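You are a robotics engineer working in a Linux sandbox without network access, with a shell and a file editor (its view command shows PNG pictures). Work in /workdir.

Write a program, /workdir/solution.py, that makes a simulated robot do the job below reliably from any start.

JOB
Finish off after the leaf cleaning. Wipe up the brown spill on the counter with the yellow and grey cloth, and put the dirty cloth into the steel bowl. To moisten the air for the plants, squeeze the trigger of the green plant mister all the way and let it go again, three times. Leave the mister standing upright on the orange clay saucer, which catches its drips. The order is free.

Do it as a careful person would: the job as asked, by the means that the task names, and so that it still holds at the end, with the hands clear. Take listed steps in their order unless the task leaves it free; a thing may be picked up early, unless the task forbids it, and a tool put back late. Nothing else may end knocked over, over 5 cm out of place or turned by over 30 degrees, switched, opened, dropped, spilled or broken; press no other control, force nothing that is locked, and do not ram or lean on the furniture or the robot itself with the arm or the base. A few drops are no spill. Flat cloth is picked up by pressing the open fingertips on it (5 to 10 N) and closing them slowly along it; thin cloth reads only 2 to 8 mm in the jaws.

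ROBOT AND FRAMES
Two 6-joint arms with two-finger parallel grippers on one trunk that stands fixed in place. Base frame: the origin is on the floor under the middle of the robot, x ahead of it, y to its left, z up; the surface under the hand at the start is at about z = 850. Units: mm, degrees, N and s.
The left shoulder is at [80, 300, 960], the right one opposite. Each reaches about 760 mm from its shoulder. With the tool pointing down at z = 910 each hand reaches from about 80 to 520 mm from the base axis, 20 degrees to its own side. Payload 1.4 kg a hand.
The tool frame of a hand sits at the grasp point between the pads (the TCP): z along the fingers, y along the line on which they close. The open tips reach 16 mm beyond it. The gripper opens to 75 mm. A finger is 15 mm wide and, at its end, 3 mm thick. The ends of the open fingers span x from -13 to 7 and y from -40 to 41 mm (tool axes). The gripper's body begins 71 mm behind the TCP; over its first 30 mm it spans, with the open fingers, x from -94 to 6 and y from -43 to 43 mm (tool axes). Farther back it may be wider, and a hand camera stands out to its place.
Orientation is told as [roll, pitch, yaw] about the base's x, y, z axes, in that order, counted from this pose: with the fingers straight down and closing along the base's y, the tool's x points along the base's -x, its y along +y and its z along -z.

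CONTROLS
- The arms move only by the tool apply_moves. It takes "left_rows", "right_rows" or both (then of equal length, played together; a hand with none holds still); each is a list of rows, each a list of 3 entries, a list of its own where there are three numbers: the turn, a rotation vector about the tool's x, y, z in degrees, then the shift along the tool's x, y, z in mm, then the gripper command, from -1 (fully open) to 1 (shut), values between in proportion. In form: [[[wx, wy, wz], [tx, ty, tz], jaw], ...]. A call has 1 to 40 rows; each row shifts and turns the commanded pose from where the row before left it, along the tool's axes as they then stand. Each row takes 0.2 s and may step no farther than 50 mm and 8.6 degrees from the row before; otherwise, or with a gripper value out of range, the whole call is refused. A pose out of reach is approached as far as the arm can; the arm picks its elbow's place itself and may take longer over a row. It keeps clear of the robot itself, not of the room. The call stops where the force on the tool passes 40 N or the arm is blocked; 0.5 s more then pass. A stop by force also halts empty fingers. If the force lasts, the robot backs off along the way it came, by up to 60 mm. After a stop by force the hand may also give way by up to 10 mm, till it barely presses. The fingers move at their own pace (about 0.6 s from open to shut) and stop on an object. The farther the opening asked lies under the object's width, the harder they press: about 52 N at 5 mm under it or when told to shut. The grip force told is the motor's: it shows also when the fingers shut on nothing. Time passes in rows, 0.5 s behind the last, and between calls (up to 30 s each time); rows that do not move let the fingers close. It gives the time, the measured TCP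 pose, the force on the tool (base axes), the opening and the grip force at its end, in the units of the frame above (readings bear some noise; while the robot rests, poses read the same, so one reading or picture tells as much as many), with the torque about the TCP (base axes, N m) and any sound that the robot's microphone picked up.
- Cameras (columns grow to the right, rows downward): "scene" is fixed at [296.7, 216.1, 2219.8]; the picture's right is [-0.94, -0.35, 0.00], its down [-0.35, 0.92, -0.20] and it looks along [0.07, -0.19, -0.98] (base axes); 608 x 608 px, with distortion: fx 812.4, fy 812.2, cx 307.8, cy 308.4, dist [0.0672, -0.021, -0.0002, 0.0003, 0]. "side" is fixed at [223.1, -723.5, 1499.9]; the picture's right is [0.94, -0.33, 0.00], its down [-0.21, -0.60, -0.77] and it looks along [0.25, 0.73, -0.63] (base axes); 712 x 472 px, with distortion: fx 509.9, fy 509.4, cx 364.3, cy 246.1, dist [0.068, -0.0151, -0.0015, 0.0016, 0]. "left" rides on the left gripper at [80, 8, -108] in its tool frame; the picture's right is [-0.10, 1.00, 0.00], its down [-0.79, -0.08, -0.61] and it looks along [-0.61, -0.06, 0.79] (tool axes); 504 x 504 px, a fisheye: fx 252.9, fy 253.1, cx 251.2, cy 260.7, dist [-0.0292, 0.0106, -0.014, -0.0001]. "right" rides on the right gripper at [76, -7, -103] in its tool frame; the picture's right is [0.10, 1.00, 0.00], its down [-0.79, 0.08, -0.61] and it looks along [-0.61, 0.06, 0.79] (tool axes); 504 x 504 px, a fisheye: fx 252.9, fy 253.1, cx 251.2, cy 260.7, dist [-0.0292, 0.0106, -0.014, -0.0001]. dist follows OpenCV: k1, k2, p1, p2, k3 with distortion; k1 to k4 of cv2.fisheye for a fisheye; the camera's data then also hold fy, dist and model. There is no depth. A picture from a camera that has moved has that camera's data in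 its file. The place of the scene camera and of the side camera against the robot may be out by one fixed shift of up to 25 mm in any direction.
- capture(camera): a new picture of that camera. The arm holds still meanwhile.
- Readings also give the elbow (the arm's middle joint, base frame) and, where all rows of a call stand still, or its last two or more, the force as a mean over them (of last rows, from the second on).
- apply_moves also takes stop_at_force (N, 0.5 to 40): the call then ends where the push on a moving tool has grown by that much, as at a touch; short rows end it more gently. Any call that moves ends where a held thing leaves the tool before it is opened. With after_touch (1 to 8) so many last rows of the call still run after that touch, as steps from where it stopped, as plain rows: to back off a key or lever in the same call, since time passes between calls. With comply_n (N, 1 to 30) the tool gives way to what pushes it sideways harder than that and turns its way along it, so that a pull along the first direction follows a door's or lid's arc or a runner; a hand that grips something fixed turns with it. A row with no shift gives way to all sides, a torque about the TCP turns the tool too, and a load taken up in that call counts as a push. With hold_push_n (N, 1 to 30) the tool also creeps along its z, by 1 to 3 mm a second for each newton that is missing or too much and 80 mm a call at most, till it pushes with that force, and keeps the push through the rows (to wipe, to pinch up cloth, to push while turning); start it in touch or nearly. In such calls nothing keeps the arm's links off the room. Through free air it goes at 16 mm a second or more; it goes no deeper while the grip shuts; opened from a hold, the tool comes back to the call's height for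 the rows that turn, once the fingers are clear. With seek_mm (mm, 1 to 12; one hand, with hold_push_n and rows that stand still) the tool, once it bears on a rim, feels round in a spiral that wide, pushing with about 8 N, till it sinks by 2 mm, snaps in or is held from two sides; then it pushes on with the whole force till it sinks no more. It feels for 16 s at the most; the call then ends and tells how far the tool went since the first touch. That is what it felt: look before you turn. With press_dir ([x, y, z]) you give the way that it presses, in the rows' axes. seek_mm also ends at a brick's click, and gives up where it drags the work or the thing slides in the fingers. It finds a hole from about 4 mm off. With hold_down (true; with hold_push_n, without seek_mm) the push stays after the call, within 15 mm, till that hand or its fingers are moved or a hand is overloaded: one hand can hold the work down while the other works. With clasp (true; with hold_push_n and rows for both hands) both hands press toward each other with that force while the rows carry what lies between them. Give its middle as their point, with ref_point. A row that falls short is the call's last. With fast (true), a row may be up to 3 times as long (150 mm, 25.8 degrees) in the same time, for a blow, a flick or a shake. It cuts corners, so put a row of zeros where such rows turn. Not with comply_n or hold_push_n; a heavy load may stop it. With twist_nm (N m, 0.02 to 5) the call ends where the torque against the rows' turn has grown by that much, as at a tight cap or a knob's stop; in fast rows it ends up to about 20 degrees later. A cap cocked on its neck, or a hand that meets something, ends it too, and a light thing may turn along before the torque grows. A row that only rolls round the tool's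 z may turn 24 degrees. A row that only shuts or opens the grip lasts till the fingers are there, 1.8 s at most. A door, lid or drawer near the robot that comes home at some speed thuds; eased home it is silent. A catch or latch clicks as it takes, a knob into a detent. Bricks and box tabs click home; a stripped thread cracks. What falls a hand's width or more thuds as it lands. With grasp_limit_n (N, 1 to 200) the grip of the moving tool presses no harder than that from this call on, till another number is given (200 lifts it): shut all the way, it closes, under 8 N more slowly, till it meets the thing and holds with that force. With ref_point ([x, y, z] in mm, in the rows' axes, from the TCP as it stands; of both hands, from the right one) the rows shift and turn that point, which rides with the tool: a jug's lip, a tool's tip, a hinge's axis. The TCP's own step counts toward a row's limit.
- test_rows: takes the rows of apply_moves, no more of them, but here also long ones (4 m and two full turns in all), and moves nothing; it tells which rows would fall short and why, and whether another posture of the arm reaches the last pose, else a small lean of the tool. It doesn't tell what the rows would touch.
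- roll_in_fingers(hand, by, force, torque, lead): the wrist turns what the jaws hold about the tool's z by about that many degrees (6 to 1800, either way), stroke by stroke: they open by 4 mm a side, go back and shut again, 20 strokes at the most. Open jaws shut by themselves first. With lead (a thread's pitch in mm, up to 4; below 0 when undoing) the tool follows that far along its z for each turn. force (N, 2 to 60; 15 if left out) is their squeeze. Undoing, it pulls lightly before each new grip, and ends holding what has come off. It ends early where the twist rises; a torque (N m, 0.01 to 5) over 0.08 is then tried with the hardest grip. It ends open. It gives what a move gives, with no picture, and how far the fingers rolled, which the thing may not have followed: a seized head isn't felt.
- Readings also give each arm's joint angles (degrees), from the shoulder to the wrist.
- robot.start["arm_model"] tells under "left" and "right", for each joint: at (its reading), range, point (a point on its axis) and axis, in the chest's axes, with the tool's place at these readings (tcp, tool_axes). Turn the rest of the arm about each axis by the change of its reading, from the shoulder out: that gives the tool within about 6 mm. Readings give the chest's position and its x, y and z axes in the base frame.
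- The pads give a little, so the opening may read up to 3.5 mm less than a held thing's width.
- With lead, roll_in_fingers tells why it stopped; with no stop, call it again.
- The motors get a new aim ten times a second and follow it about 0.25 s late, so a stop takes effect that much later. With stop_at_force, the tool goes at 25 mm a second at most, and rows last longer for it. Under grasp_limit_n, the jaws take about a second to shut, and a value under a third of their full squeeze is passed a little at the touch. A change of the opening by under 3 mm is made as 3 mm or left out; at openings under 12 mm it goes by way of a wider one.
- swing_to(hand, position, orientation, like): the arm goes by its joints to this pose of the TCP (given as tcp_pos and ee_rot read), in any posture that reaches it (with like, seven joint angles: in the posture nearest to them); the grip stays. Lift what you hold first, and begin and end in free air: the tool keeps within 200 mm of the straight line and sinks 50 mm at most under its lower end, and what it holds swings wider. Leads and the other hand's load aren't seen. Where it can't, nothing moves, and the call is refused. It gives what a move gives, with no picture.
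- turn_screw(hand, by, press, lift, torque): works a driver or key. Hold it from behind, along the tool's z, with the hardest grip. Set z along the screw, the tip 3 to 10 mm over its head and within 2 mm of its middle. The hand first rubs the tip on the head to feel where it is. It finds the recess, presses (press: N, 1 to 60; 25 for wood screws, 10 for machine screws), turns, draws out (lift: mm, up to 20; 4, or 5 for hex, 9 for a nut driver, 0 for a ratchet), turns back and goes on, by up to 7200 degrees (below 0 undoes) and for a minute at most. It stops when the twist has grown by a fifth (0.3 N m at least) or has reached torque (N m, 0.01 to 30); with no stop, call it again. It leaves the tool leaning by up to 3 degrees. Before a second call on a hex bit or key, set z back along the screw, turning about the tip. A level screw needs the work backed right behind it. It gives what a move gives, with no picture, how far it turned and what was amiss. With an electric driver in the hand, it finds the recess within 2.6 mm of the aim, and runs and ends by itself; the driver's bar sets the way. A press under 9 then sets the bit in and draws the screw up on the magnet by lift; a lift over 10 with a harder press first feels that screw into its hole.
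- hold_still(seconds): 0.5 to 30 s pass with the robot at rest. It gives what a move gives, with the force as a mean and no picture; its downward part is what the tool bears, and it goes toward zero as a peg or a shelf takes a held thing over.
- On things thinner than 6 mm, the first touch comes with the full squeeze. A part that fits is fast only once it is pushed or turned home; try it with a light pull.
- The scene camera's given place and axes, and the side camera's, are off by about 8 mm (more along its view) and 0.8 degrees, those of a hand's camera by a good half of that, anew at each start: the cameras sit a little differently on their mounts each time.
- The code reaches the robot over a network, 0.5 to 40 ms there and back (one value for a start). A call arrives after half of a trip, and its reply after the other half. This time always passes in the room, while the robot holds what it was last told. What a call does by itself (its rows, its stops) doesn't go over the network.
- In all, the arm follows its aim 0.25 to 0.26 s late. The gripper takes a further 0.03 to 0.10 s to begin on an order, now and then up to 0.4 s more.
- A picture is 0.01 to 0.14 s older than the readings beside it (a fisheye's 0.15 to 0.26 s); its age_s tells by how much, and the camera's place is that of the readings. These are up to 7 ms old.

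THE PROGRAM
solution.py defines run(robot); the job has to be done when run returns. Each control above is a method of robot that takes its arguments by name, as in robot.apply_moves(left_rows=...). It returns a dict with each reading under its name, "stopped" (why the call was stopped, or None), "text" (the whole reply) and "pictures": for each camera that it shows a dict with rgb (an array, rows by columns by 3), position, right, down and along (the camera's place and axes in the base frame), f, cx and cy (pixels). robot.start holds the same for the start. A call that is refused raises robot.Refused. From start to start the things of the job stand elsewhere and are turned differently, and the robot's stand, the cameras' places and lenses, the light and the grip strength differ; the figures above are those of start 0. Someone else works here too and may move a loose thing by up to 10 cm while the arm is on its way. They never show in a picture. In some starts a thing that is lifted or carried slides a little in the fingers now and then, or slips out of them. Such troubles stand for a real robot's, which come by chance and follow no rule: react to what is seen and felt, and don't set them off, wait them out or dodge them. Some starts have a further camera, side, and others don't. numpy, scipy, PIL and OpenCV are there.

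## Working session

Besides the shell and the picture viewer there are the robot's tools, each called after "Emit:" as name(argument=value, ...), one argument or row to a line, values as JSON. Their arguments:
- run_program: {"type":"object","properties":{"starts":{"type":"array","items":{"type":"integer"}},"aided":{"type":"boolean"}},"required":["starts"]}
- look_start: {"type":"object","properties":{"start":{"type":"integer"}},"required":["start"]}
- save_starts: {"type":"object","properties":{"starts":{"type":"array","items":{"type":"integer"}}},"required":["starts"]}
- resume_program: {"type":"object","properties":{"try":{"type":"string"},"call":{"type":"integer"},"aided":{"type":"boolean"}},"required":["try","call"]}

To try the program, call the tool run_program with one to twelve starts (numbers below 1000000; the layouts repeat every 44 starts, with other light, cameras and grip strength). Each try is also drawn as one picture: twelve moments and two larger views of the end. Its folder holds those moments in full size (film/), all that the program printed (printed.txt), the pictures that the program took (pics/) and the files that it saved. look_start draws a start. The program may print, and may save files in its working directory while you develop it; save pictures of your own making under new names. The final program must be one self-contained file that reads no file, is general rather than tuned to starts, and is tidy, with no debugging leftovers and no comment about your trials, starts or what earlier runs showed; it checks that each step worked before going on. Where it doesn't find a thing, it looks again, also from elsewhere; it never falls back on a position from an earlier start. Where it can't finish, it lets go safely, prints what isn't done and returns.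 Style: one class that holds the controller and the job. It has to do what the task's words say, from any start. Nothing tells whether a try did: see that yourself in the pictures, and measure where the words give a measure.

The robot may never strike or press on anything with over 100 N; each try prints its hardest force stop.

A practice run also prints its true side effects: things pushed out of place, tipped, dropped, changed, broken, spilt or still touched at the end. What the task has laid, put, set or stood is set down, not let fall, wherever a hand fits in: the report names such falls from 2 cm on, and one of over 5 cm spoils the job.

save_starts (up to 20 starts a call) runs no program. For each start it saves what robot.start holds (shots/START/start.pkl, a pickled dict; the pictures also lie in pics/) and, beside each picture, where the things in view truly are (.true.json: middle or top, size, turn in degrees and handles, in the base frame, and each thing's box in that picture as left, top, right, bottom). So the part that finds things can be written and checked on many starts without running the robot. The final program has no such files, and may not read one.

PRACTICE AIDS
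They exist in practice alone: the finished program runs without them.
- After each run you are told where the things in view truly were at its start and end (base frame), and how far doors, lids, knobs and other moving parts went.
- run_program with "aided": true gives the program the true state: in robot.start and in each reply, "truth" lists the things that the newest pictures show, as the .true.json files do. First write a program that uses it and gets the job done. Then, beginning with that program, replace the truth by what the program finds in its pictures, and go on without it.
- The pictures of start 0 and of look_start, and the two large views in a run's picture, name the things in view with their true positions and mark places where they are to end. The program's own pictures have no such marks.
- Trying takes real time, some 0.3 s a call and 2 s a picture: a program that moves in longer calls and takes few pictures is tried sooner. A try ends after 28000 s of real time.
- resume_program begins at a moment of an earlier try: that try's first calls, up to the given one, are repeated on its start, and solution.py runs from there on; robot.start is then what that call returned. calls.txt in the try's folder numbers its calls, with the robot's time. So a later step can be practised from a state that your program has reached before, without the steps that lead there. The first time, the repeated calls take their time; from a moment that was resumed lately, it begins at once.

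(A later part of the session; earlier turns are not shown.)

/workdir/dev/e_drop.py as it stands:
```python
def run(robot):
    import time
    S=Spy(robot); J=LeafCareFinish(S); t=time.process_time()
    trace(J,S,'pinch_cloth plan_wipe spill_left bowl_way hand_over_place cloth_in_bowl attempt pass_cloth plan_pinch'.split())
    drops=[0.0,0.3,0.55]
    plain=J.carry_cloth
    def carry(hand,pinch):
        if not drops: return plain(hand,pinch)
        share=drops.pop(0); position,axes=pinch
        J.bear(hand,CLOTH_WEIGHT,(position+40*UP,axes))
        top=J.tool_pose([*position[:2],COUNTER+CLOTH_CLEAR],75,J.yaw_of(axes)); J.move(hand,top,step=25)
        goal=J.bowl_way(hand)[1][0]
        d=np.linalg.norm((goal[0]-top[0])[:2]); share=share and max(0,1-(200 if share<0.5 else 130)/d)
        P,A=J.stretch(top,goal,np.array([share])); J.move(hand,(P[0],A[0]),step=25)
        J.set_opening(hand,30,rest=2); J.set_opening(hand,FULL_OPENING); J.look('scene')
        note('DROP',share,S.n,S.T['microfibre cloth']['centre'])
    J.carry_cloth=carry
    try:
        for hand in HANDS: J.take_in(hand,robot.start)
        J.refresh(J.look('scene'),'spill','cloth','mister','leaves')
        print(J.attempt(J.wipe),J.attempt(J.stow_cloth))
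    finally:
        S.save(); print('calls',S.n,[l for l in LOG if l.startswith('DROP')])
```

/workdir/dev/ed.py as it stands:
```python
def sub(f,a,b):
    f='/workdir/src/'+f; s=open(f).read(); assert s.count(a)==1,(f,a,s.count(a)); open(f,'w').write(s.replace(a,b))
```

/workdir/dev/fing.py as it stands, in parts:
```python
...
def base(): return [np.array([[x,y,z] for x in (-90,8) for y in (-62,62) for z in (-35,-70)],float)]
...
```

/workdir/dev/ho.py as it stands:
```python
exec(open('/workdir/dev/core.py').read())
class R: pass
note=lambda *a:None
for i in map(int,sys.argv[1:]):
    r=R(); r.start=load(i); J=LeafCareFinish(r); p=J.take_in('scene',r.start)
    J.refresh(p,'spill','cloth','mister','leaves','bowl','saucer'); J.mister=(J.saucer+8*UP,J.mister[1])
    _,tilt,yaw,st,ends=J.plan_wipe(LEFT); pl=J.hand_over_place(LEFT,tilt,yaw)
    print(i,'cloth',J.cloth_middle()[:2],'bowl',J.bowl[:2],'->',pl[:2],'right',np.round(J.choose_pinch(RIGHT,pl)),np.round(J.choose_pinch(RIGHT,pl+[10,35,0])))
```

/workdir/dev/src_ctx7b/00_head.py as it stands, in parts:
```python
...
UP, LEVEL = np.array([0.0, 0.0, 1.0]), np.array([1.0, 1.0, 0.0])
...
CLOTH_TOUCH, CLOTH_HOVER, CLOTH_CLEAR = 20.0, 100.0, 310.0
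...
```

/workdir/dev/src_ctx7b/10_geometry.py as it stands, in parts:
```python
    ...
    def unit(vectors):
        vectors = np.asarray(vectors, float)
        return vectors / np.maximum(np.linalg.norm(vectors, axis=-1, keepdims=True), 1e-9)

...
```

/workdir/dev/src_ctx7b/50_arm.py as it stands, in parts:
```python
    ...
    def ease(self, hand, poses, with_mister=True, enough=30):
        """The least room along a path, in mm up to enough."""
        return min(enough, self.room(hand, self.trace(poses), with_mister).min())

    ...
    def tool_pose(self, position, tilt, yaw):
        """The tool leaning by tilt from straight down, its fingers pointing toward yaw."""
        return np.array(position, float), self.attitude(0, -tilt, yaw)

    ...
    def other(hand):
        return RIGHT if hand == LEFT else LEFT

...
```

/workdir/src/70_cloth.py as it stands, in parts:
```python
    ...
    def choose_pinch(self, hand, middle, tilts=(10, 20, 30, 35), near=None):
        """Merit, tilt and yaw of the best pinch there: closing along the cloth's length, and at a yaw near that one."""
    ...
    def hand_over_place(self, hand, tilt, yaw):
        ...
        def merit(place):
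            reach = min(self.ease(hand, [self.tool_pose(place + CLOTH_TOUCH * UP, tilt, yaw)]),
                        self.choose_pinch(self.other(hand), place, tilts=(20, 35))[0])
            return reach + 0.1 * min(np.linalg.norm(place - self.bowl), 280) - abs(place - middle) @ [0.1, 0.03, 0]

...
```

```bash
cd /workdir && python - <<'E'
import sys; sys.path.insert(0,'dev')
from ed import sub
sub('70_cloth.py','''            reach = min(self.ease(hand, [self.tool_pose(place + CLOTH_TOUCH * UP, tilt, yaw)]),
                        self.choose_pinch(self.other(hand), place, tilts=(20, 35))[0])
''','''            beyond = place + 20 * self.unit((place - self.base[self.other(hand)]) * LEVEL)
            reach = min(self.ease(hand, [self.tool_pose(place + CLOTH_TOUCH * UP, tilt, yaw)]),
                        self.choose_pinch(self.other(hand), beyond, tilts=(20, 35))[0])
''')
E
OMP_NUM_THREADS=1 python dev/ho.py 35 41 42 36 38 26 0 3 20 33; sed -i 's/drops=\[0.0,0.3,0.55\]/drops=[0.55,0.8,0.9]/; s/share=share and max(0,1-(200 if share<0.5 else 130)\/d)/share=max(0,1-{0.55:135,0.8:115,0.9:95}[share]\/d)/' dev/e_drop.py; sed -i 's/top=J.tool_pose(\[\*position\[:2\],COUNTER+CLOTH_CLEAR\]/top=J.tool_pose([max(position[0],J.bowl[0]-20),position[1],COUNTER+CLOTH_CLEAR]/' dev/e_drop.py; grep -n "share\|top=" dev/e_drop.py; sh dev/b.sh dev/e_drop.py
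```

```text
35 cloth [512.3 237. ] bowl [ 506.2 -177.5] -> [452.3  90. ] right [23. 35. 65.] [14. 35. 47.]
41 cloth [494.4 203. ] bowl [ 512.9 -199.6] -> [464.4  60. ] right [23. 30. 62.] [23. 35. 64.]
42 cloth [537.8 239.8] bowl [ 525. -180.] -> [460.  90.] right [23. 35. 64.] [-12.  35.  46.]
36 cloth [484.9 263.2] bowl [ 537.5 -143.8] -> [454.9  90. ] right [23. 30. 55.] [10. 35. 46.]
38 cloth [472.2 111.5] bowl [ 563.8 -313.8] -> [472.2   0. ] right [27. 30. 96.] [25. 35. 88.]
26 cloth [449.7 202. ] bowl [ 392.9 -205.4] -> [449.7  90. ] right [24. 30. 65.] [18. 35. 47.]
0 cloth [474.3 234.6] bowl [ 436.5 -168. ] -> [414.3 120. ] right [24. 30. 70.] [20. 35. 51.]
3 cloth [452.7 205.7] bowl [ 443.8 -215. ] -> [452.7  90. ] right [24. 35. 75.] [14. 35. 47.]
20 cloth [468.4 141.3] bowl [ 533. -276.] -> [468.4  30. ] right [26. 35. 89.] [24. 35. 71.]
33 cloth [439.2 202.3] bowl [ 523.5 -197. ] -> [439.2  90. ] right [25. 35. 86.] [22. 35. 57.]
10:        share=drops.pop(0); position,axes=pinch
12:        top=J.tool_pose([max(position[0],J.bowl[0]-20),position[1],COUNTER+CLOTH_CLEAR],75,J.yaw_of(axes)); J.move(hand,top,step=25)
14:        d=np.linalg.norm((goal[0]-top[0])[:2]); share=max(0,1-{0.55:135,0.8:115,0.9:95}[share]/d)
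15:        P,A=J.stretch(top,goal,np.array([share])); J.move(hand,(P[0],A[0]),step=25)
17:        note('DROP',share,S.n,S.T['microfibre cloth']['centre'])
```

Emit:
run_program(
  starts=[72,86],
  aided=true,
)

```text
start 72: the program ran to its end; ended at 130 s after 79 calls; force stops 0; side effects: none; picture: runs/030_start72/film.png
truly, at the start (base frame, mm): microfibre cloth middle [457.0, 190.0, 856.0], its own corners [[582.0, 112.0, 853.0], [598.0, 179.0, 858.0], [346.0, 129.0, 859.0], [323.0, 117.0, 854.0]], 57% lying open; steel mixing bowl middle [450.0, -220.0, 912.0], turned -90.0 degrees; trigger of the mister middle [660.0, 79.0, 1030.0], turned to -0.0 degrees (shut 0.0, open 20.0); plant mister middle [660.0, 40.0, 931.0], turned -90.0 degrees; plant saucer middle [695.0, -241.0, 864.0], turned 63.0 degrees; mid-height leaf at the front of the middle plant middle [543.0, 451.0, 1011.0], turned to 0.0 degrees (shut 0.0, open 55.0); wilted leaf middle [608.0, 420.0, 975.0], turned -90.0 degrees; long leaf of the back plant middle [630.0, 280.0, 1054.0], turned to 0.4 degrees (shut 0.0, open 55.0); dark leaf of the left plant middle [501.0, 563.0, 1040.0], turned to 0.8 degrees (shut 0.0, open 55.0); low leaf at the front right of the left plant middle [380.0, 609.0, 952.0], turned to 0.5 degrees (shut 0.0, open 55.0); mid-height leaf at the front right of the middle p middle [624.0, 410.0, 1004.0], turned to 0.3 degrees (shut 0.0, open 55.0); stalk of the mid-height leaf at the front of the m middle [595.0, 479.0, 1003.0], turned to 0.1 degrees (shut 0.0, open -45.0); high leaf at the front of the middle plant middle [569.0, 521.0, 1029.0], turned to 0.1 degrees (shut 0.0, open 55.0); stalk of the largest low leaf at the front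 of the  middle [602.0, 488.0, 979.0], turned to 0.0 degrees (shut 0.0, open -45.0); mid-height leaf at the front right of the left pla middle [439.0, 631.0, 1027.0], turned to 0.0 degrees (shut 0.0, open 55.0); smallest low leaf at the front of the middle plant middle [621.0, 470.0, 984.0], turned to 0.0 degrees (shut 0.0, open 55.0)
truly, at the end (base frame, mm): microfibre cloth middle [451.0, -42.0, 868.0], its own corners [[488.0, -129.0, 883.0], [421.0, 25.0, 861.0], [369.0, -98.0, 863.0], [408.0, -108.0, 892.0]], 30% lying open; steel mixing bowl middle [450.0, -220.0, 912.0], turned -90.0 degrees; trigger of the mister middle [660.0, 79.0, 1030.0], turned to -0.0 degrees (shut 0.0, open 20.0); plant mister middle [660.0, 40.0, 931.0], turned -90.0 degrees; plant saucer middle [695.0, -241.0, 864.0], turned 63.0 degrees; mid-height leaf at the front of the middle plant middle [543.0, 451.0, 1011.0], turned to 0.0 degrees (shut 0.0, open 55.0); dark leaf of the left plant middle [501.0, 563.0, 1040.0], turned to 0.8 degrees (shut 0.0, open 55.0); low leaf at the front right of the left plant middle [380.0, 609.0, 952.0], turned to 0.5 degrees (shut 0.0, open 55.0); wilted leaf middle [608.0, 420.0, 975.0], turned -90.0 degrees; high leaf at the front of the middle plant middle [569.0, 521.0, 1029.0], turned to 0.1 degrees (shut 0.0, open 55.0); stalk of the mid-height leaf at the front of the m middle [595.0, 479.0, 1003.0], turned to 0.1 degrees (shut 0.0, open -45.0); mid-height leaf at the front right of the middle p middle [624.0, 410.0, 1004.0], turned to 0.3 degrees (shut 0.0, open 55.0); long leaf of the back plant middle [630.0, 280.0, 1054.0], turned to 0.4 degrees (shut 0.0, open 55.0); stalk of the high leaf at the front of the middle  middle [609.0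, 504.0, 1004.0], turned to 0.0 degrees (shut 0.0, open -45.0); high leaf at the front right of the middle plant middle [635.0, 455.0, 1031.0], turned to 0.0 degrees (shut 0.0, open 55.0); smallest low leaf at the front of the middle plant middle [621.0, 470.0, 984.0], turned to 0.0 degrees (shut 0.0, open 55.0)
truly, parts that move: trigger of the mister turns from 0 (shut) to 20 (open) degrees: -0 at the start, -0 to -0 on the way, -0 at the end; mid-height leaf at the front of the middle plant turns from 0 (shut) to 55 (open) degrees: 0 at the start, 0 to 0 on the way, 0 at the end; long leaf of the back plant turns from 0 (shut) to 55 (open) degrees: 0.4 at the start, 0.4 to 0.4 on the way, 0.4 at the end; dark leaf of the left plant turns from 0 (shut) to 55 (open) degrees: 0.8 at the start, 0.8 to 0.8 on the way, 0.8 at the end; low leaf at the front right of the left plant turns from 0 (shut) to 55 (open) degrees: 0.5 at the start, 0.5 to 0.5 on the way, 0.5 at the end; mid-height leaf at the front right of the middle p turns from 0 (shut) to 55 (open) degrees: 0.3 at the start, 0.3 to 0.3 on the way, 0.3 at the end; stalk of the mid-height leaf at the front of the m turns from 0 (shut) to -45 (open) degrees: 0.1 at the start, 0.1 to 0.1 on the way, 0.1 at the end; high leaf at the front of the middle plant turns from 0 (shut) to 55 (open) degrees: 0.1 at the start, 0.1 to 0.1 on the way, 0.1 at the end
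None the right hand has no clear way
calls 79 ['DROP 0.5632999345411082 51 [440.0, -28.0, 869.0]', 'DROP 0.4602941800230531 72 [451.0, -42.0, 868.0]']

start 86: the program ran to its end; ended at 138 s after 82 calls; force stops 0; side effects: none; picture: runs/030_start86/film.png
truly, at the start (base frame, mm): microfibre cloth middle [507.0, 240.0, 856.0], its own corners [[632.0, 162.0, 853.0], [648.0, 229.0, 858.0], [396.0, 179.0, 859.0], [373.0, 167.0, 854.0]], 57% lying open; steel mixing bowl middle [509.0, -160.0, 912.0], turned 166.0 degrees; trigger of the mister middle [710.0, 129.0, 1030.0], turned to -0.0 degrees (shut 0.0, open 20.0); plant mister middle [710.0, 90.0, 931.0], turned -90.0 degrees; plant saucer middle [794.0, -164.0, 864.0], turned 42.0 degrees; mid-height leaf at the front of the middle plant middle [593.0, 501.0, 1011.0], turned to 0.0 degrees (shut 0.0, open 55.0); wilted leaf middle [658.0, 470.0, 975.0], turned -90.0 degrees; long leaf of the back plant middle [680.0, 330.0, 1054.0], turned to 0.4 degrees (shut 0.0, open 55.0); largest low leaf at the front of the middle plant middle [610.0, 536.0, 988.0], turned to 0.0 degrees (shut 0.0, open 55.0); mid-height leaf at the front right of the middle p middle [674.0, 460.0, 1004.0], turned to 0.3 degrees (shut 0.0, open 55.0); stalk of the mid-height leaf at the front of the m middle [645.0, 529.0, 1003.0], turned to 0.1 degrees (shut 0.0, open -45.0); stalk of the largest low leaf at the front of the  middle [652.0, 538.0, 979.0], turned to 0.0 degrees (shut 0.0, open -45.0); second largest low leaf at the front of the middle middle [628.0, 563.0, 982.0], turned to -0.0 degrees (shut 0.0, open 55.0); smallest low leaf at the front of the middle plant middle [671.0, 520.0,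 984.0], turned to 0.0 degrees (shut 0.0, open 55.0); low leaf at the front right of the left plant middle [430.0, 659.0, 952.0], turned to 0.5 degrees (shut 0.0, open 55.0); stalk of the mid-height leaf at the front right of middle [685.0, 501.0, 989.0], turned to 0.0 degrees (shut 0.0, open -45.0)
truly, at the end (base frame, mm): microfibre cloth middle [489.0, -34.0, 951.0], its own corners [[543.0, -37.0, 926.0], [574.0, -82.0, 959.0], [407.0, -107.0, 890.0], [452.0, -38.0, 922.0]], 22% lying open; steel mixing bowl middle [509.0, -160.0, 912.0], turned 166.0 degrees; trigger of the mister middle [710.0, 129.0, 1030.0], turned to -0.0 degrees (shut 0.0, open 20.0); plant mister middle [710.0, 90.0, 931.0], turned -90.0 degrees; plant saucer middle [794.0, -164.0, 864.0], turned 42.0 degrees; mid-height leaf at the front of the middle plant middle [593.0, 501.0, 1011.0], turned to 0.0 degrees (shut 0.0, open 55.0); low leaf at the front right of the left plant middle [430.0, 659.0, 952.0], turned to 0.5 degrees (shut 0.0, open 55.0); dark leaf of the left plant middle [551.0, 613.0, 1040.0], turned to 0.8 degrees (shut 0.0, open 55.0); largest low leaf at the front of the middle plant middle [610.0, 536.0, 988.0], turned to 0.0 degrees (shut 0.0, open 55.0); wilted leaf middle [658.0, 470.0, 975.0], turned -90.0 degrees; mid-height leaf at the front right of the left pla middle [489.0, 681.0, 1027.0], turned to 0.0 degrees (shut 0.0, open 55.0); long leaf of the back plant middle [680.0, 330.0, 1054.0], turned to 0.4 degrees (shut 0.0, open 55.0); high leaf at the front of the middle plant middle [619.0, 571.0, 1029.0], turned to 0.1 degrees (shut 0.0, open 55.0); stalk of the mid-height leaf at the front of the m middle [645.0, 529.0, 1003.0], turned to 0.1 degrees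 (shut 0.0, open -45.0); mid-height leaf at the front right of the middle p middle [674.0, 460.0, 1004.0], turned to 0.3 degrees (shut 0.0, open 55.0); smaller high leaf at the front of the left plant middle [436.0, 733.0, 1077.0], turned to 0.1 degrees (shut 0.0, open 55.0)
truly, parts that move: trigger of the mister turns from 0 (shut) to 20 (open) degrees: -0 at the start, -0 to -0 on the way, -0 at the end; mid-height leaf at the front of the middle plant turns from 0 (shut) to 55 (open) degrees: 0 at the start, 0 to 0 on the way, 0 at the end; long leaf of the back plant turns from 0 (shut) to 55 (open) degrees: 0.4 at the start, 0.4 to 0.4 on the way, 0.4 at the end; largest low leaf at the front of the middle plant turns from 0 (shut) to 55 (open) degrees: 0 at the start, 0 to 0 on the way, 0 at the end; mid-height leaf at the front right of the middle p turns from 0 (shut) to 55 (open) degrees: 0.3 at the start, 0.3 to 0.3 on the way, 0.3 at the end; stalk of the mid-height leaf at the front of the m turns from 0 (shut) to -45 (open) degrees: 0.1 at the start, 0.1 to 0.1 on the way, 0.1 at the end; stalk of the largest low leaf at the front of the  turns from 0 (shut) to -45 (open) degrees: 0 at the start, 0 to 0 on the way, 0 at the end; second largest low leaf at the front of the middle turns from 0 (shut) to 55 (open) degrees: -0 at the start, -0 to -0 on the way, -0 at the end
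None the cloth is not in the bowl
calls 82 ['DROP 0.49739382522301523 46 [473.0, 32.0, 872.0]', 'DROP 0.44138774284873883 67 [489.0, -34.0, 951.0]']
```

```bash
cd /workdir && cp -r src dev/src_ctx8 && wc -l src/*.py && cat dev/b.sh && cat src/00_head.py src/10_geometry.py src/20_camera.py
```

```text
   91 src/00_head.py
   36 src/10_geometry.py
  128 src/20_camera.py
   32 src/30_models.py
  145 src/40_find.py
  365 src/50_arm.py
  433 src/60_mister.py
  225 src/70_cloth.py
   36 src/80_job.py
    4 src/90_run.py
 1495 total
#!/bin/sh
cd /workdir; cat src/[0-8]*.py dev/dbg.py ${1:-dev/e.py} > solution.py; python -m py_compile solution.py
"""Mist the air, stand the mister on its saucer, wipe up the spill and put the cloth in the bowl."""
import itertools

import cv2
import numpy as np
from scipy import ndimage, optimize
from scipy.spatial import ConvexHull
from scipy.spatial.transform import Rotation

HANDS = LEFT, RIGHT = 'left', 'right'
UP, LEVEL = np.array([0.0, 0.0, 1.0]), np.array([1.0, 1.0, 0.0])

# The things of the job (mm).
COUNTER = 850.0
BOWL_RADIUS, BOWL_HEIGHT = 130.0, 125.0
SAUCER_RADIUS, SAUCER_HEIGHT, SAUCER_FLOOR = 75.0, 28.0, 8.0
BOTTLE_RADIUS = 33.0
LEAF_HEIGHT, LEAF_SPREAD = 180.0, 70.0

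# The part of the counter that is searched, as a grid of x and y.
PLAN_STEP = 2.5
PLAN = np.stack(np.meshgrid(np.arange(170, 1020, PLAN_STEP), np.arange(-570, 520, PLAN_STEP), indexing='ij'), -1)

# Pictures.
FISHEYE_RIM = 1.06
EDGE_FLOOR = 2.0

# The arm and its hand (mm). A finger section is its z, its least x and its thickness.
SHOULDER_OFFSET, UPPER_ARM, FOREARM, WRIST_LINK = 20.0, 264.0, 252.3, 74.0
WRIST_TO_TCP = np.array([44.0, 0.0, 166.3])
FINGER_SECTIONS = ((15.1, -5.2, 2.8), (-9, -25.3, 6.4), (-36, -45.4, 17.5))
FULL_OPENING = 75.0
HAND_BALLS = np.array(
    [(80, 0, -108, 24), (52, 0, -113, 12), (28, 0, -117, 12), (-44, 0, -122, 33), (-95, 0, -166, 38)]
    + [(x, y, -86, 15) for x in (-82, -57, -31, -6) for y in (-31, 0, 31)]
    + [(x, y, z, 12) for x, z in ((-3, -55), (-28, -55), (-53, -60), (-3, -30), (-28, -30)) for y in (-40, 0, 40)]
    + [(-3, y, 4, 12) for y in (-30, 0, 30)], float)
ARM_RADII = np.array([33] * 7 + [72] + [33] * 7 + [42] + [40] * 8, float)
SOFTNESS = 1 / np.array([80e3, 68e3, 90e3, 11e3, 11e3, 11e3])
STICKING = np.radians([0.15, 0.5, 0.4, 0.45, 0.25, 0.15])
# Where the way is free to choose, the arm stays this far short of straight (mm).
EASY_SLACK = 10.0
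# A hand that trails its command by more than this (mm) counts as blocked if a step doesn't move it.
LONGEST_LAG = 55.0

# Grips on the mister: where a point between the fingers' sloping upper edges comes to lie, toward the
# nozzle and over the foot (mm), and how far the fingers point upward to keep that edge off the head (degrees).
EDGE_POINT, EDGE_SLOPE = np.array([-18.6, 0.0, -1.0]), 0.83
TRIGGER_GRIP = (16.0, 172.2, 15.0)
COLLAR_GRIPS = ((0.0, 167.0, 0.0), (0.0, 166.0, -6.0))
COLLAR_OPENING = 46.0
STAND_OFF = 120.0
MISTER_WEIGHT = 3.6
# The mister is carried this high, and the loaded arm may sink by so much on its way (mm).
CARRY_HEIGHT, LOADED_DIP = 45.0, 16.0
# At arm's length the mister is stood short of the saucer's middle (mm), and foot first (degrees).
STRETCHES = ((-3, 0), (2, 0), (5, 3), (7, 6), (10, 9), (13, 12), (18, 10), (17, 14))
SQUEEZES = 3

# Handling the cloth: heights of the TCP over the counter (mm) and forces (N).
CLOTH_TOUCH, CLOTH_HOVER, CLOTH_CLEAR = 20.0, 100.0, 310.0
PINCH_FORCE, WIPE_FORCE, CLOTH_WEIGHT = 7.0, 3.5, 0.3


class Unfinished(Exception):
    """A step could not be done."""


class LeafCareFinish:
    def __init__(self, robot):
        self.robot = robot
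        self.readings = dict(robot.start)
        chest, chest_axes = np.array(robot.start['chest position']), np.array(robot.start['chest axes'])
        # Places are kept as the scene camera gives them; offset takes a hand's readings into that frame,
        # and slant is the pitch and the roll by which they are off.
        self.offset = {hand: np.zeros(3) for hand in HANDS}
        self.slant = {hand: np.zeros(2) for hand in HANDS}
        self.placed = set()
        self.base, self.command, self.trim = {}, {}, {}
        self.load = dict.fromkeys(HANDS, 0.0)
        self.opening = dict.fromkeys(HANDS, FULL_OPENING)
        self.mount, self.mount_share = {}, dict.fromkeys(HANDS, 0.0)
        for hand in HANDS:
            points = chest + np.array(robot.start['arm_model'][hand]['point']) @ chest_axes
            self.base[hand] = np.r_[points[0, :2], points[1, 2]]
            self.command[hand], self.trim[hand] = self.read_pose(hand), np.zeros(6)
        self.bowl = self.saucer = self.mister = self.cloth = self.spill = self.leaves = None
        # The held mister's pose in the tool frame.
        self.hold = None
        self.squeezes = 0

    # ----------------------------------------------------------------- geometry

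    @staticmethod
    def unit(vectors):
        vectors = np.asarray(vectors, float)
        return vectors / np.maximum(np.linalg.norm(vectors, axis=-1, keepdims=True), 1e-9)

    @staticmethod
    def dot(a, b):
        return (a * b).sum(-1, keepdims=True)

    @staticmethod
    def turn(vector):
        """Rotation matrix of a rotation vector in degrees."""
        return Rotation.from_rotvec(np.asarray(vector, float), degrees=True).as_matrix()

    @staticmethod
    def turn_vector(matrix):
        return Rotation.from_matrix(matrix).as_rotvec(degrees=True)

    @staticmethod
    def attitude(roll, pitch, yaw):
        """Tool axes (as columns) for an orientation as the robot tells it."""
        return Rotation.from_euler('xyz', [roll, pitch, yaw], degrees=True).as_matrix() @ np.diag([-1.0, 1, -1])

    @staticmethod
    def lathe(profile, count=24):
        """Corners of a round part with this (height, radius) profile."""
        angles = np.arange(count) * 2 * np.pi / count
        return np.vstack([np.c_[r * np.cos(angles), r * np.sin(angles), np.full(count, h)] for h, r in profile])

    @staticmethod
    def prism(profile, half_width):
        """Corners of a flat-sided part with this (x, z) profile."""
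        return np.array([[x, side * half_width, z] for x, z in profile for side in (-1, 1)], float)

    # ------------------------------------------------------------------ cameras

    @staticmethod
    def project(pic, points):
        """Pixels of base-frame points."""
        axes = np.array([pic['right'], pic['down'], pic['along']])
        x, y, z = np.moveaxis((np.asarray(points, float) - pic['position']) @ axes.T, -1, 0)
        k = pic.get('dist', np.zeros(5))
        if pic.get('model') == 'fisheye':
            radius = np.maximum(np.hypot(x, y), 1e-9)
            angle = np.minimum(np.arctan2(radius, z), 1.35)
            gain = angle * np.polyval([k[3], k[2], k[1], k[0], 1], angle ** 2) / radius
            u, v = x * gain, y * gain
        else:
            a, b = x / np.maximum(z, 1), y / np.maximum(z, 1)
            r2 = np.minimum(a * a + b * b, 2.0)
            gain = np.polyval([k[4], k[1], k[0], 1], r2)
            u = a * gain + 2 * k[2] * a * b + k[3] * (r2 + 2 * a * a)
            v = b * gain + 2 * k[3] * a * b + k[2] * (r2 + 2 * b * b)
        return np.stack([pic['cx'] + pic['f'] * u, pic['cy'] + pic.get('fy', pic['f']) * v], -1)

    @staticmethod
    def in_view(pic, pixels, margin=2):
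        """Which pixels lie in the lit part of the picture."""
        rows, columns = pic['rgb'].shape[:2]
        u, v = pixels[..., 0], pixels[..., 1]
        seen = (u > margin) & (v > margin) & (u < columns - 1 - margin) & (v < rows - 1 - margin)
        if pic.get('model') == 'fisheye':
            seen &= np.hypot(u - pic['cx'], v - pic['cy']) < FISHEYE_RIM * pic['f'] - margin
        return seen

    @staticmethod
    def sample(image, pixels):
        """Bilinear values of a one-channel image."""
        return ndimage.map_coordinates(image, [pixels[..., 1], pixels[..., 0]], order=1, mode='nearest')

    @classmethod
    def silhouette(cls, eye, parts, others=(), spacing=3.0):
        """Points round the union of convex parts as seen from eye, and the edge's direction at each.

        Stretches that overlap one of the other parts are left out.
        """
        ahead = cls.unit(np.vstack(parts).mean(0) - eye)
        across = cls.unit(np.cross(ahead, np.eye(3)[np.argmin(abs(ahead))]))
        plane = np.array([across, np.cross(ahead, across)]).T

        def flat(points):
            return (points - eye) @ plane / np.maximum((points - eye) @ ahead, 5)[:, None]

        hulls = [ConvexHull(flat(part)) for part in [*parts, *others]]
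        found = []
        for part, hull in zip(parts, hulls):
            loop = part[np.r_[hull.vertices, hull.vertices[0]]]
            steps = np.diff(loop, axis=0)
            ends = np.cumsum(np.linalg.norm(steps, axis=1))
            marks = np.arange(spacing / 2, ends[-1], spacing)
            index = np.searchsorted(ends, marks)
            along = cls.unit(steps[index])
            points = loop[index + 1] - along * (ends[index] - marks)[:, None]
            slack = 1.0 / np.linalg.norm(points - eye, axis=1)
            free = np.ones(len(points), bool)
            for other in hulls:
                if other is not hull:
                    free &= (flat(points) @ other.equations[:, :2].T + other.equations[:, 2]).max(1) > slack
            found.append(np.hstack([points, along])[free])
        found = np.vstack(found)
        return found[:, :3], found[:, 3:]

    def edge_profiles(self, pic, image, points, along, reach):
        """How sharply the image falls outward across the edges, up to reach pixels off them."""
        pixels = self.project(pic, points)
        tangent = self.unit(self.project(pic, points + 0.5 * along) - pixels)
        normal = np.c_[tangent[:, 1], -tangent[:, 0]]
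        offsets = np.arange(-reach - 2, reach + 2.01, 0.5)
        grid = pixels[:, None] + offsets[:, None] * normal[:, None]
        values = sum(self.sample(image, grid + side * tangent[:, None]) for side in (-1, 0, 1)) / 3
        fall = -2 * ndimage.gaussian_filter1d(values, 1.6, axis=1, order=1, mode='nearest')
        return pixels, normal, offsets[3:-3], (fall * self.in_view(pic, grid, 4))[:, 3:-3]

    def fit_model(self, pic, layers, pose, slack, reaches, others=()):
        """Move a model till its outline lies on the picture's edges.

        layers: pairs of an image and the convex parts that are bright in it.
        slack: how far the pose may plausibly be off (mm along, degrees about the base's axes).
        others: base-frame parts that may hide the model.
        Returns the pose, the share of the outline that found its edge, and their strength.
        """
        slack = np.asarray(slack, float)

        def moved(x):
            return pose[0] + x[:3] * slack[:3], self.turn(x[3:] * slack[3:]) @ pose[1]

        def misses(x):
            origin, axes = moved(x)
            return ((self.project(pic, model @ axes.T + origin) - goal) * normal).sum(1)

        x = np.zeros(6)
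        for reach in reaches:
            origin, axes = moved(x)
            eye = (pic['position'] - origin) @ axes
            found = []
            for image, parts in layers:
                if image is None:
                    continue
                rest = [part for _, more in layers if more is not parts for part in more]
                rest += [(part - origin) @ axes for part in others]
                points, along = self.silhouette(eye, parts, rest)
                pixels, normal, offsets, fall = self.edge_profiles(
                    pic, image, points @ axes.T + origin, along @ axes.T, reach)
                best = 1 + np.argmax((fall * (1 - 0.4 * (offsets / reach) ** 2))[:, 1:-1], axis=1)
                before, peak, after = (fall[np.arange(len(best)), best + i] for i in (-1, 0, 1))
                fine = np.clip(0.25 * (after - before) / np.maximum(2 * peak - before - after, 1e-6), -0.5, 0.5)
                goal = pixels + (offsets[best] + fine)[:, None] * normal
                found.append(np.c_[points, goal, normal, peak][self.in_view(pic, pixels, 5)])
            found = np.vstack(found)
            if len(found) < 12:
                return pose, 0.0, 0.0
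            model, goal, normal, peak = found[:, :3], found[:, 3:5], found[:, 5:7], found[:, 7]
            trust = np.clip(peak / max(0.5 * np.percentile(peak, 75), EDGE_FLOOR), 0, 1)
            for _ in range(4):
                miss = misses(x)
                weight = trust / (1 + (miss / (0.3 * reach)) ** 2)
                jacobian = np.array([misses(x + 1e-3 * step) - miss for step in np.eye(6)]).T / 1e-3
                x -= np.linalg.solve(jacobian.T @ (weight[:, None] * jacobian) + np.eye(6),
                                     jacobian.T @ (weight * miss) + x)
        good = (abs(misses(x)) < 1.2) & (peak > EDGE_FLOOR)
        return moved(x), good.mean(), float((peak * good).mean())
```

```bash
cd /workdir && cat src/30_models.py src/40_find.py
```

```text
    # ------------------------------------------------------------------- shapes

    @classmethod
    def mister_parts(cls):
        """The mister's green parts, its label and its white head: x toward the nozzle, z up from the foot."""
        green = [cls.lathe([(0, 30.5), (3, 33), (33, 33)], 32),
                 cls.lathe([(89, 33), (101, 33), (106, 31.8), (141.5, 12)], 32),
                 cls.lathe([(141.5, 12), (162, 12)]),
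                 cls.lathe([(162, 14.5), (181, 14.5)]),
                 cls.lathe([(181, 10.5), (194, 10.5)]),
                 cls.prism([(31, 200), (39, 200), (46, 175), (39.5, 175)], 6),
                 cls.prism([(46, 175), (39.5, 175), (38.5, 155), (43.5, 155)], 6),
                 cls.prism([(44, 205), (57, 205), (57, 221), (44, 221)], 8)]
        label = [cls.lathe([(33, 33), (89, 33)], 32)]
        head = [cls.prism([(43, 203), (43, 221), (39, 223), (-26, 221), (-33, 215), (-37, 200),
                           (-17, 193), (11, 193)], 12),
                cls.prism([(-37, 200), (-40, 185), (-35, 178), (-17, 193)], 12)]
        return green, label, head

    @staticmethod
    def finger_parts(opening):
        """The fingers in the tool frame, and the block that they stand on."""
        fingers = []
        face = opening / 2
        for side in (-1, 1):
            sections = [[[6, side * face, z], [6, side * (face + thick), z],
                         [back, side * face, z], [back, side * (face + 1), z]]
                        for z, back, thick in FINGER_SECTIONS]
            fingers += [np.array(a + b, float) for a, b in zip(sections, sections[1:])]
        block = np.array(list(itertools.product((-90, 8), (-25 - face, 25 + face), (-35, -70))), float)
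        return fingers, [block]

    # ----------------------------------------------------------- finding things

    def plan_view(self, pic, image, height, unseen=0.0):
        """The image laid out on the plan, as if all in it were at this height over the counter."""
        pixels = self.project(pic, np.dstack([PLAN, np.full(PLAN.shape[:2], COUNTER + height)])).astype(np.float32)
        view = cv2.remap(image.astype(np.float32), pixels[..., 0], pixels[..., 1], cv2.INTER_LINEAR)
        view[~self.in_view(pic, pixels)] = unseen
        return view

    def balanced(self, pic):
        """The picture's colours, scaled so that the bare counter has 1 in each."""
        if 'balanced' not in pic:
            rgb = cv2.GaussianBlur(pic['rgb'].astype(np.float32), (0, 0), 0.7)
            middle = (abs(PLAN[..., 0] - 600) < 230) & (abs(PLAN[..., 1]) < 300)
            colours = self.plan_view(pic, rgb, 0)[middle]
            light = colours.min(1)
            pale = colours[(light >= 0.6 * np.percentile(light, 90)) & (light >= 0.6 * colours.max(1))]
            pic['balanced'] = rgb / np.maximum(np.median(pale, 0) if len(pale) else rgb.mean((0, 1)), 1)
        return pic['balanced']

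    @staticmethod
    def greenness(rgb):
        rgb = rgb.astype(np.float32)
        return rgb[..., 1] - 0.9 * rgb[..., 0] - 0.25 * rgb[..., 2]

    @staticmethod
    def blobs(mask, least_area):
        """The connected patches of a plan mask with at least that many square mm, largest first."""
        labels, count = ndimage.label(mask)
        areas = np.bincount(labels.ravel(), minlength=count + 1)[1:] * PLAN_STEP ** 2
        return [labels == 1 + i for i in np.argsort(-areas) if areas[i] >= least_area]

    def find_round(self, pic, image, height, radius, inner, outer):
        """Middle and contrast of the circle where the image is highest just inside against just outside."""
        reach = int((radius + outer[1]) / PLAN_STEP) + 1
        beyond = np.hypot(*np.mgrid[-reach:reach + 1, -reach:reach + 1]) * PLAN_STEP - radius
        inside, outside = (((beyond >= low) & (beyond <= high)).astype(np.float32) for low, high in (inner, outer))
        score = cv2.filter2D(self.plan_view(pic, image, height), -1, inside / inside.sum() - outside / outside.sum(),
                             borderType=cv2.BORDER_REPLICATE)
        score[PLAN[..., 0] < 300] = 0
        peak = np.unravel_index(np.argmax(score), score.shape)
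        top = (score > 0.93 * score[peak]) & (np.linalg.norm(PLAN - PLAN[peak], axis=-1) < 15)
        return np.r_[PLAN[top].mean(0), COUNTER] if top.any() else None, score[peak]

    def find_saucer(self, pic):
        red, green, _ = np.moveaxis(self.balanced(pic), -1, 0)
        orange = np.clip(((red - green) / (red + green + 0.1) - 0.08) / 0.12, 0, 1)
        middle, contrast = self.find_round(pic, orange, SAUCER_HEIGHT, SAUCER_RADIUS, (-12, -1), (1, 12))
        return middle if contrast > 0.35 else None

    def find_bowl(self, pic):
        dark = np.clip((0.8 - self.balanced(pic).max(-1)) / 0.3, 0, 1)
        middle, contrast = self.find_round(pic, dark, BOWL_HEIGHT, BOWL_RADIUS, (-18, -7), (-4, 8))
        return middle if contrast > 0.3 else None

    def match_model(self, pic, layers, pose, ways, reach):
        """Slide a model along two ways, up to reach pixels, to where the picture speaks most for it.

        layers: from back to front, pairs of evidence (an image from -1 to 1, or None) and convex parts.
        Returns the evidence summed under the model, its mean, and the pose.
        """
        origin, axes = pose
        outlines = [[self.project(pic, part @ axes.T + origin) for part in parts] for _, parts in layers]
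        corners = np.vstack(sum(outlines, []))
        low = np.floor(corners.min(0))
        size = np.minimum(np.ceil(corners.max(0) - low).astype(int) + 1, 900)
        canvas = np.zeros(size[::-1], np.uint8)
        for number, group in enumerate(outlines, 1):
            for outline in group:
                hull = cv2.convexHull(((outline - low) * 16).astype(np.int32))
                cv2.fillConvexPoly(canvas, hull, number, shift=4)
        score, area = 0, 1
        for number, (evidence, _) in enumerate(layers, 1):
            if evidence is not None:
                window = cv2.warpAffine(evidence, np.c_[np.eye(2), reach - low], tuple(size + 2 * reach))
                score = score + cv2.matchTemplate(window, (canvas == number).astype(np.float32), cv2.TM_CCORR)
                area += (canvas == number).sum()
        _, total, _, place = cv2.minMaxLoc(score)
        middle = origin + 120 * axes[:, 2]
        rates = (self.project(pic, middle + ways) - self.project(pic, middle)).T
        return total, total / area, (origin + np.linalg.solve(rates, np.subtract(place, reach)) @ ways, axes)

    def match_mister(self, pic, pose, reach, head_only=False):
        """Match the mister, or just its head and nozzle, in a picture from above."""
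        if 'green' not in pic:
            pic['green'] = np.clip((self.greenness(self.balanced(pic)) - 0.02) / 0.12, -1, 1)
            blue = self.balanced(pic)[..., 2]
            around = cv2.medianBlur((100 * np.where(blue < 0.7, 0.95, np.minimum(blue, 2))).astype(np.uint8), 61) / 100
            pic['white'] = np.clip((blue / around - 1.1) / 0.1, -1, 1).astype(np.float32)
        body, label, head = self.mister_parts()
        top = self.prism([(43, 219), (39, 223), (-26, 221), (-31, 217)], 11)
        layers = [(pic['green'], body[:1]), (None, label), (pic['green'], body[1:-1]),
                  (pic['green'], body[-1:]), (None, head), (pic['white'], [top])]
        return self.match_model(pic, layers[3:] if head_only else layers, pose, np.eye(3)[:2], reach)

    def find_mister(self, pic):
        """Pose of the upright mister in a picture from above, or None."""
        green = self.plan_view(pic, self.greenness(self.balanced(pic)), 100) > 0.1
        matches = [self.match_mister(pic, (np.r_[PLAN[blob].mean(0), COUNTER], self.turn(yaw * UP)), 25)
                   for blob in self.blobs(green, 600)[:3] for yaw in range(0, 360, 12)]
        if not matches:
            return None
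        foot, axes = max(matches, key=lambda match: match[0])[2]
        _, share, pose = max((self.match_mister(pic, (foot, self.turn(yaw * UP) @ axes), 5)
                              for yaw in range(-10, 11, 2)), key=lambda match: match[0])
        self.dbg = share
        return pose if share > 0.5 else None

    def find_leaves(self, pic):
        """On the plan, how far each place is from the plants' leaves; None till the mister can be told from them."""
        if self.mister is None:
            return None
        red, green, blue = np.moveaxis(cv2.GaussianBlur(self.balanced(pic), (0, 0), 1.5), -1, 0)
        leafy = self.plan_view(pic, (green > 1.12 * red + 0.01) & (green > 1.03 * blue), LEAF_HEIGHT) > 0.5
        leafy &= np.linalg.norm(PLAN - self.mister[0][:2], axis=-1) > 110
        leafy = ndimage.binary_opening(ndimage.binary_closing(leafy, iterations=2), iterations=3)
        return ndimage.distance_transform_edt(~leafy) * PLAN_STEP if leafy.any() else None

    def find_cloth(self, pic, near=None):
        """Plan points of the cloth's yellow face, and of its grey one where little yellow shows, or None."""
        red, green, blue = np.moveaxis(self.balanced(pic), -1, 0)
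        yellow = (np.minimum(red, green) - blue > 0.15 * green + 0.05) & (green > 0.95 * red) & (red > 0.7 * green)
        grey = (blue - np.maximum(red, green) > 0.16 * blue + 0.01) & (red > 0.85 * green) & (blue < 1)
        for faces, least_area in ((yellow, 8000), (yellow | grey, 2500)):
            shown = ndimage.binary_closing(self.plan_view(pic, faces, 10) > 0.5, iterations=2) & (PLAN[..., 0] > 300)
            for patch in self.blobs(ndimage.binary_opening(shown, iterations=2), least_area):
                if near is None or np.linalg.norm(PLAN[patch] - near[:2], axis=1).min() < 60:
                    return PLAN[patch]
        return None

    def brownness(self, pic):
        """On the plan, how much browner than the bare counter each place is; not a number where it is hidden."""
        red, green, blue = np.moveaxis(self.plan_view(pic, self.balanced(pic), 0), -1, 0)
        warmth = (red - blue) / (red + blue + 0.05)
        redness = (red - green) / (red + green + 0.05)
        plain = (green > 0.4) & (redness > 0.1 * warmth - 0.03) & (redness < 0.5 * warmth + 0.03)
        plain &= (warmth > -0.08) & (warmth < 0.27)
        return np.where(plain, warmth, np.nan)

    def find_spill(self, pic):
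        """Plan mask of the spill with the drops round it, or None."""
        brown = ndimage.binary_opening(self.brownness(pic) > 0.06) & (PLAN[..., 0] > 300)
        patches = self.blobs(ndimage.binary_opening(brown, iterations=3), 900)
        return brown & ndimage.binary_dilation(patches[0], iterations=10) if patches else None
```

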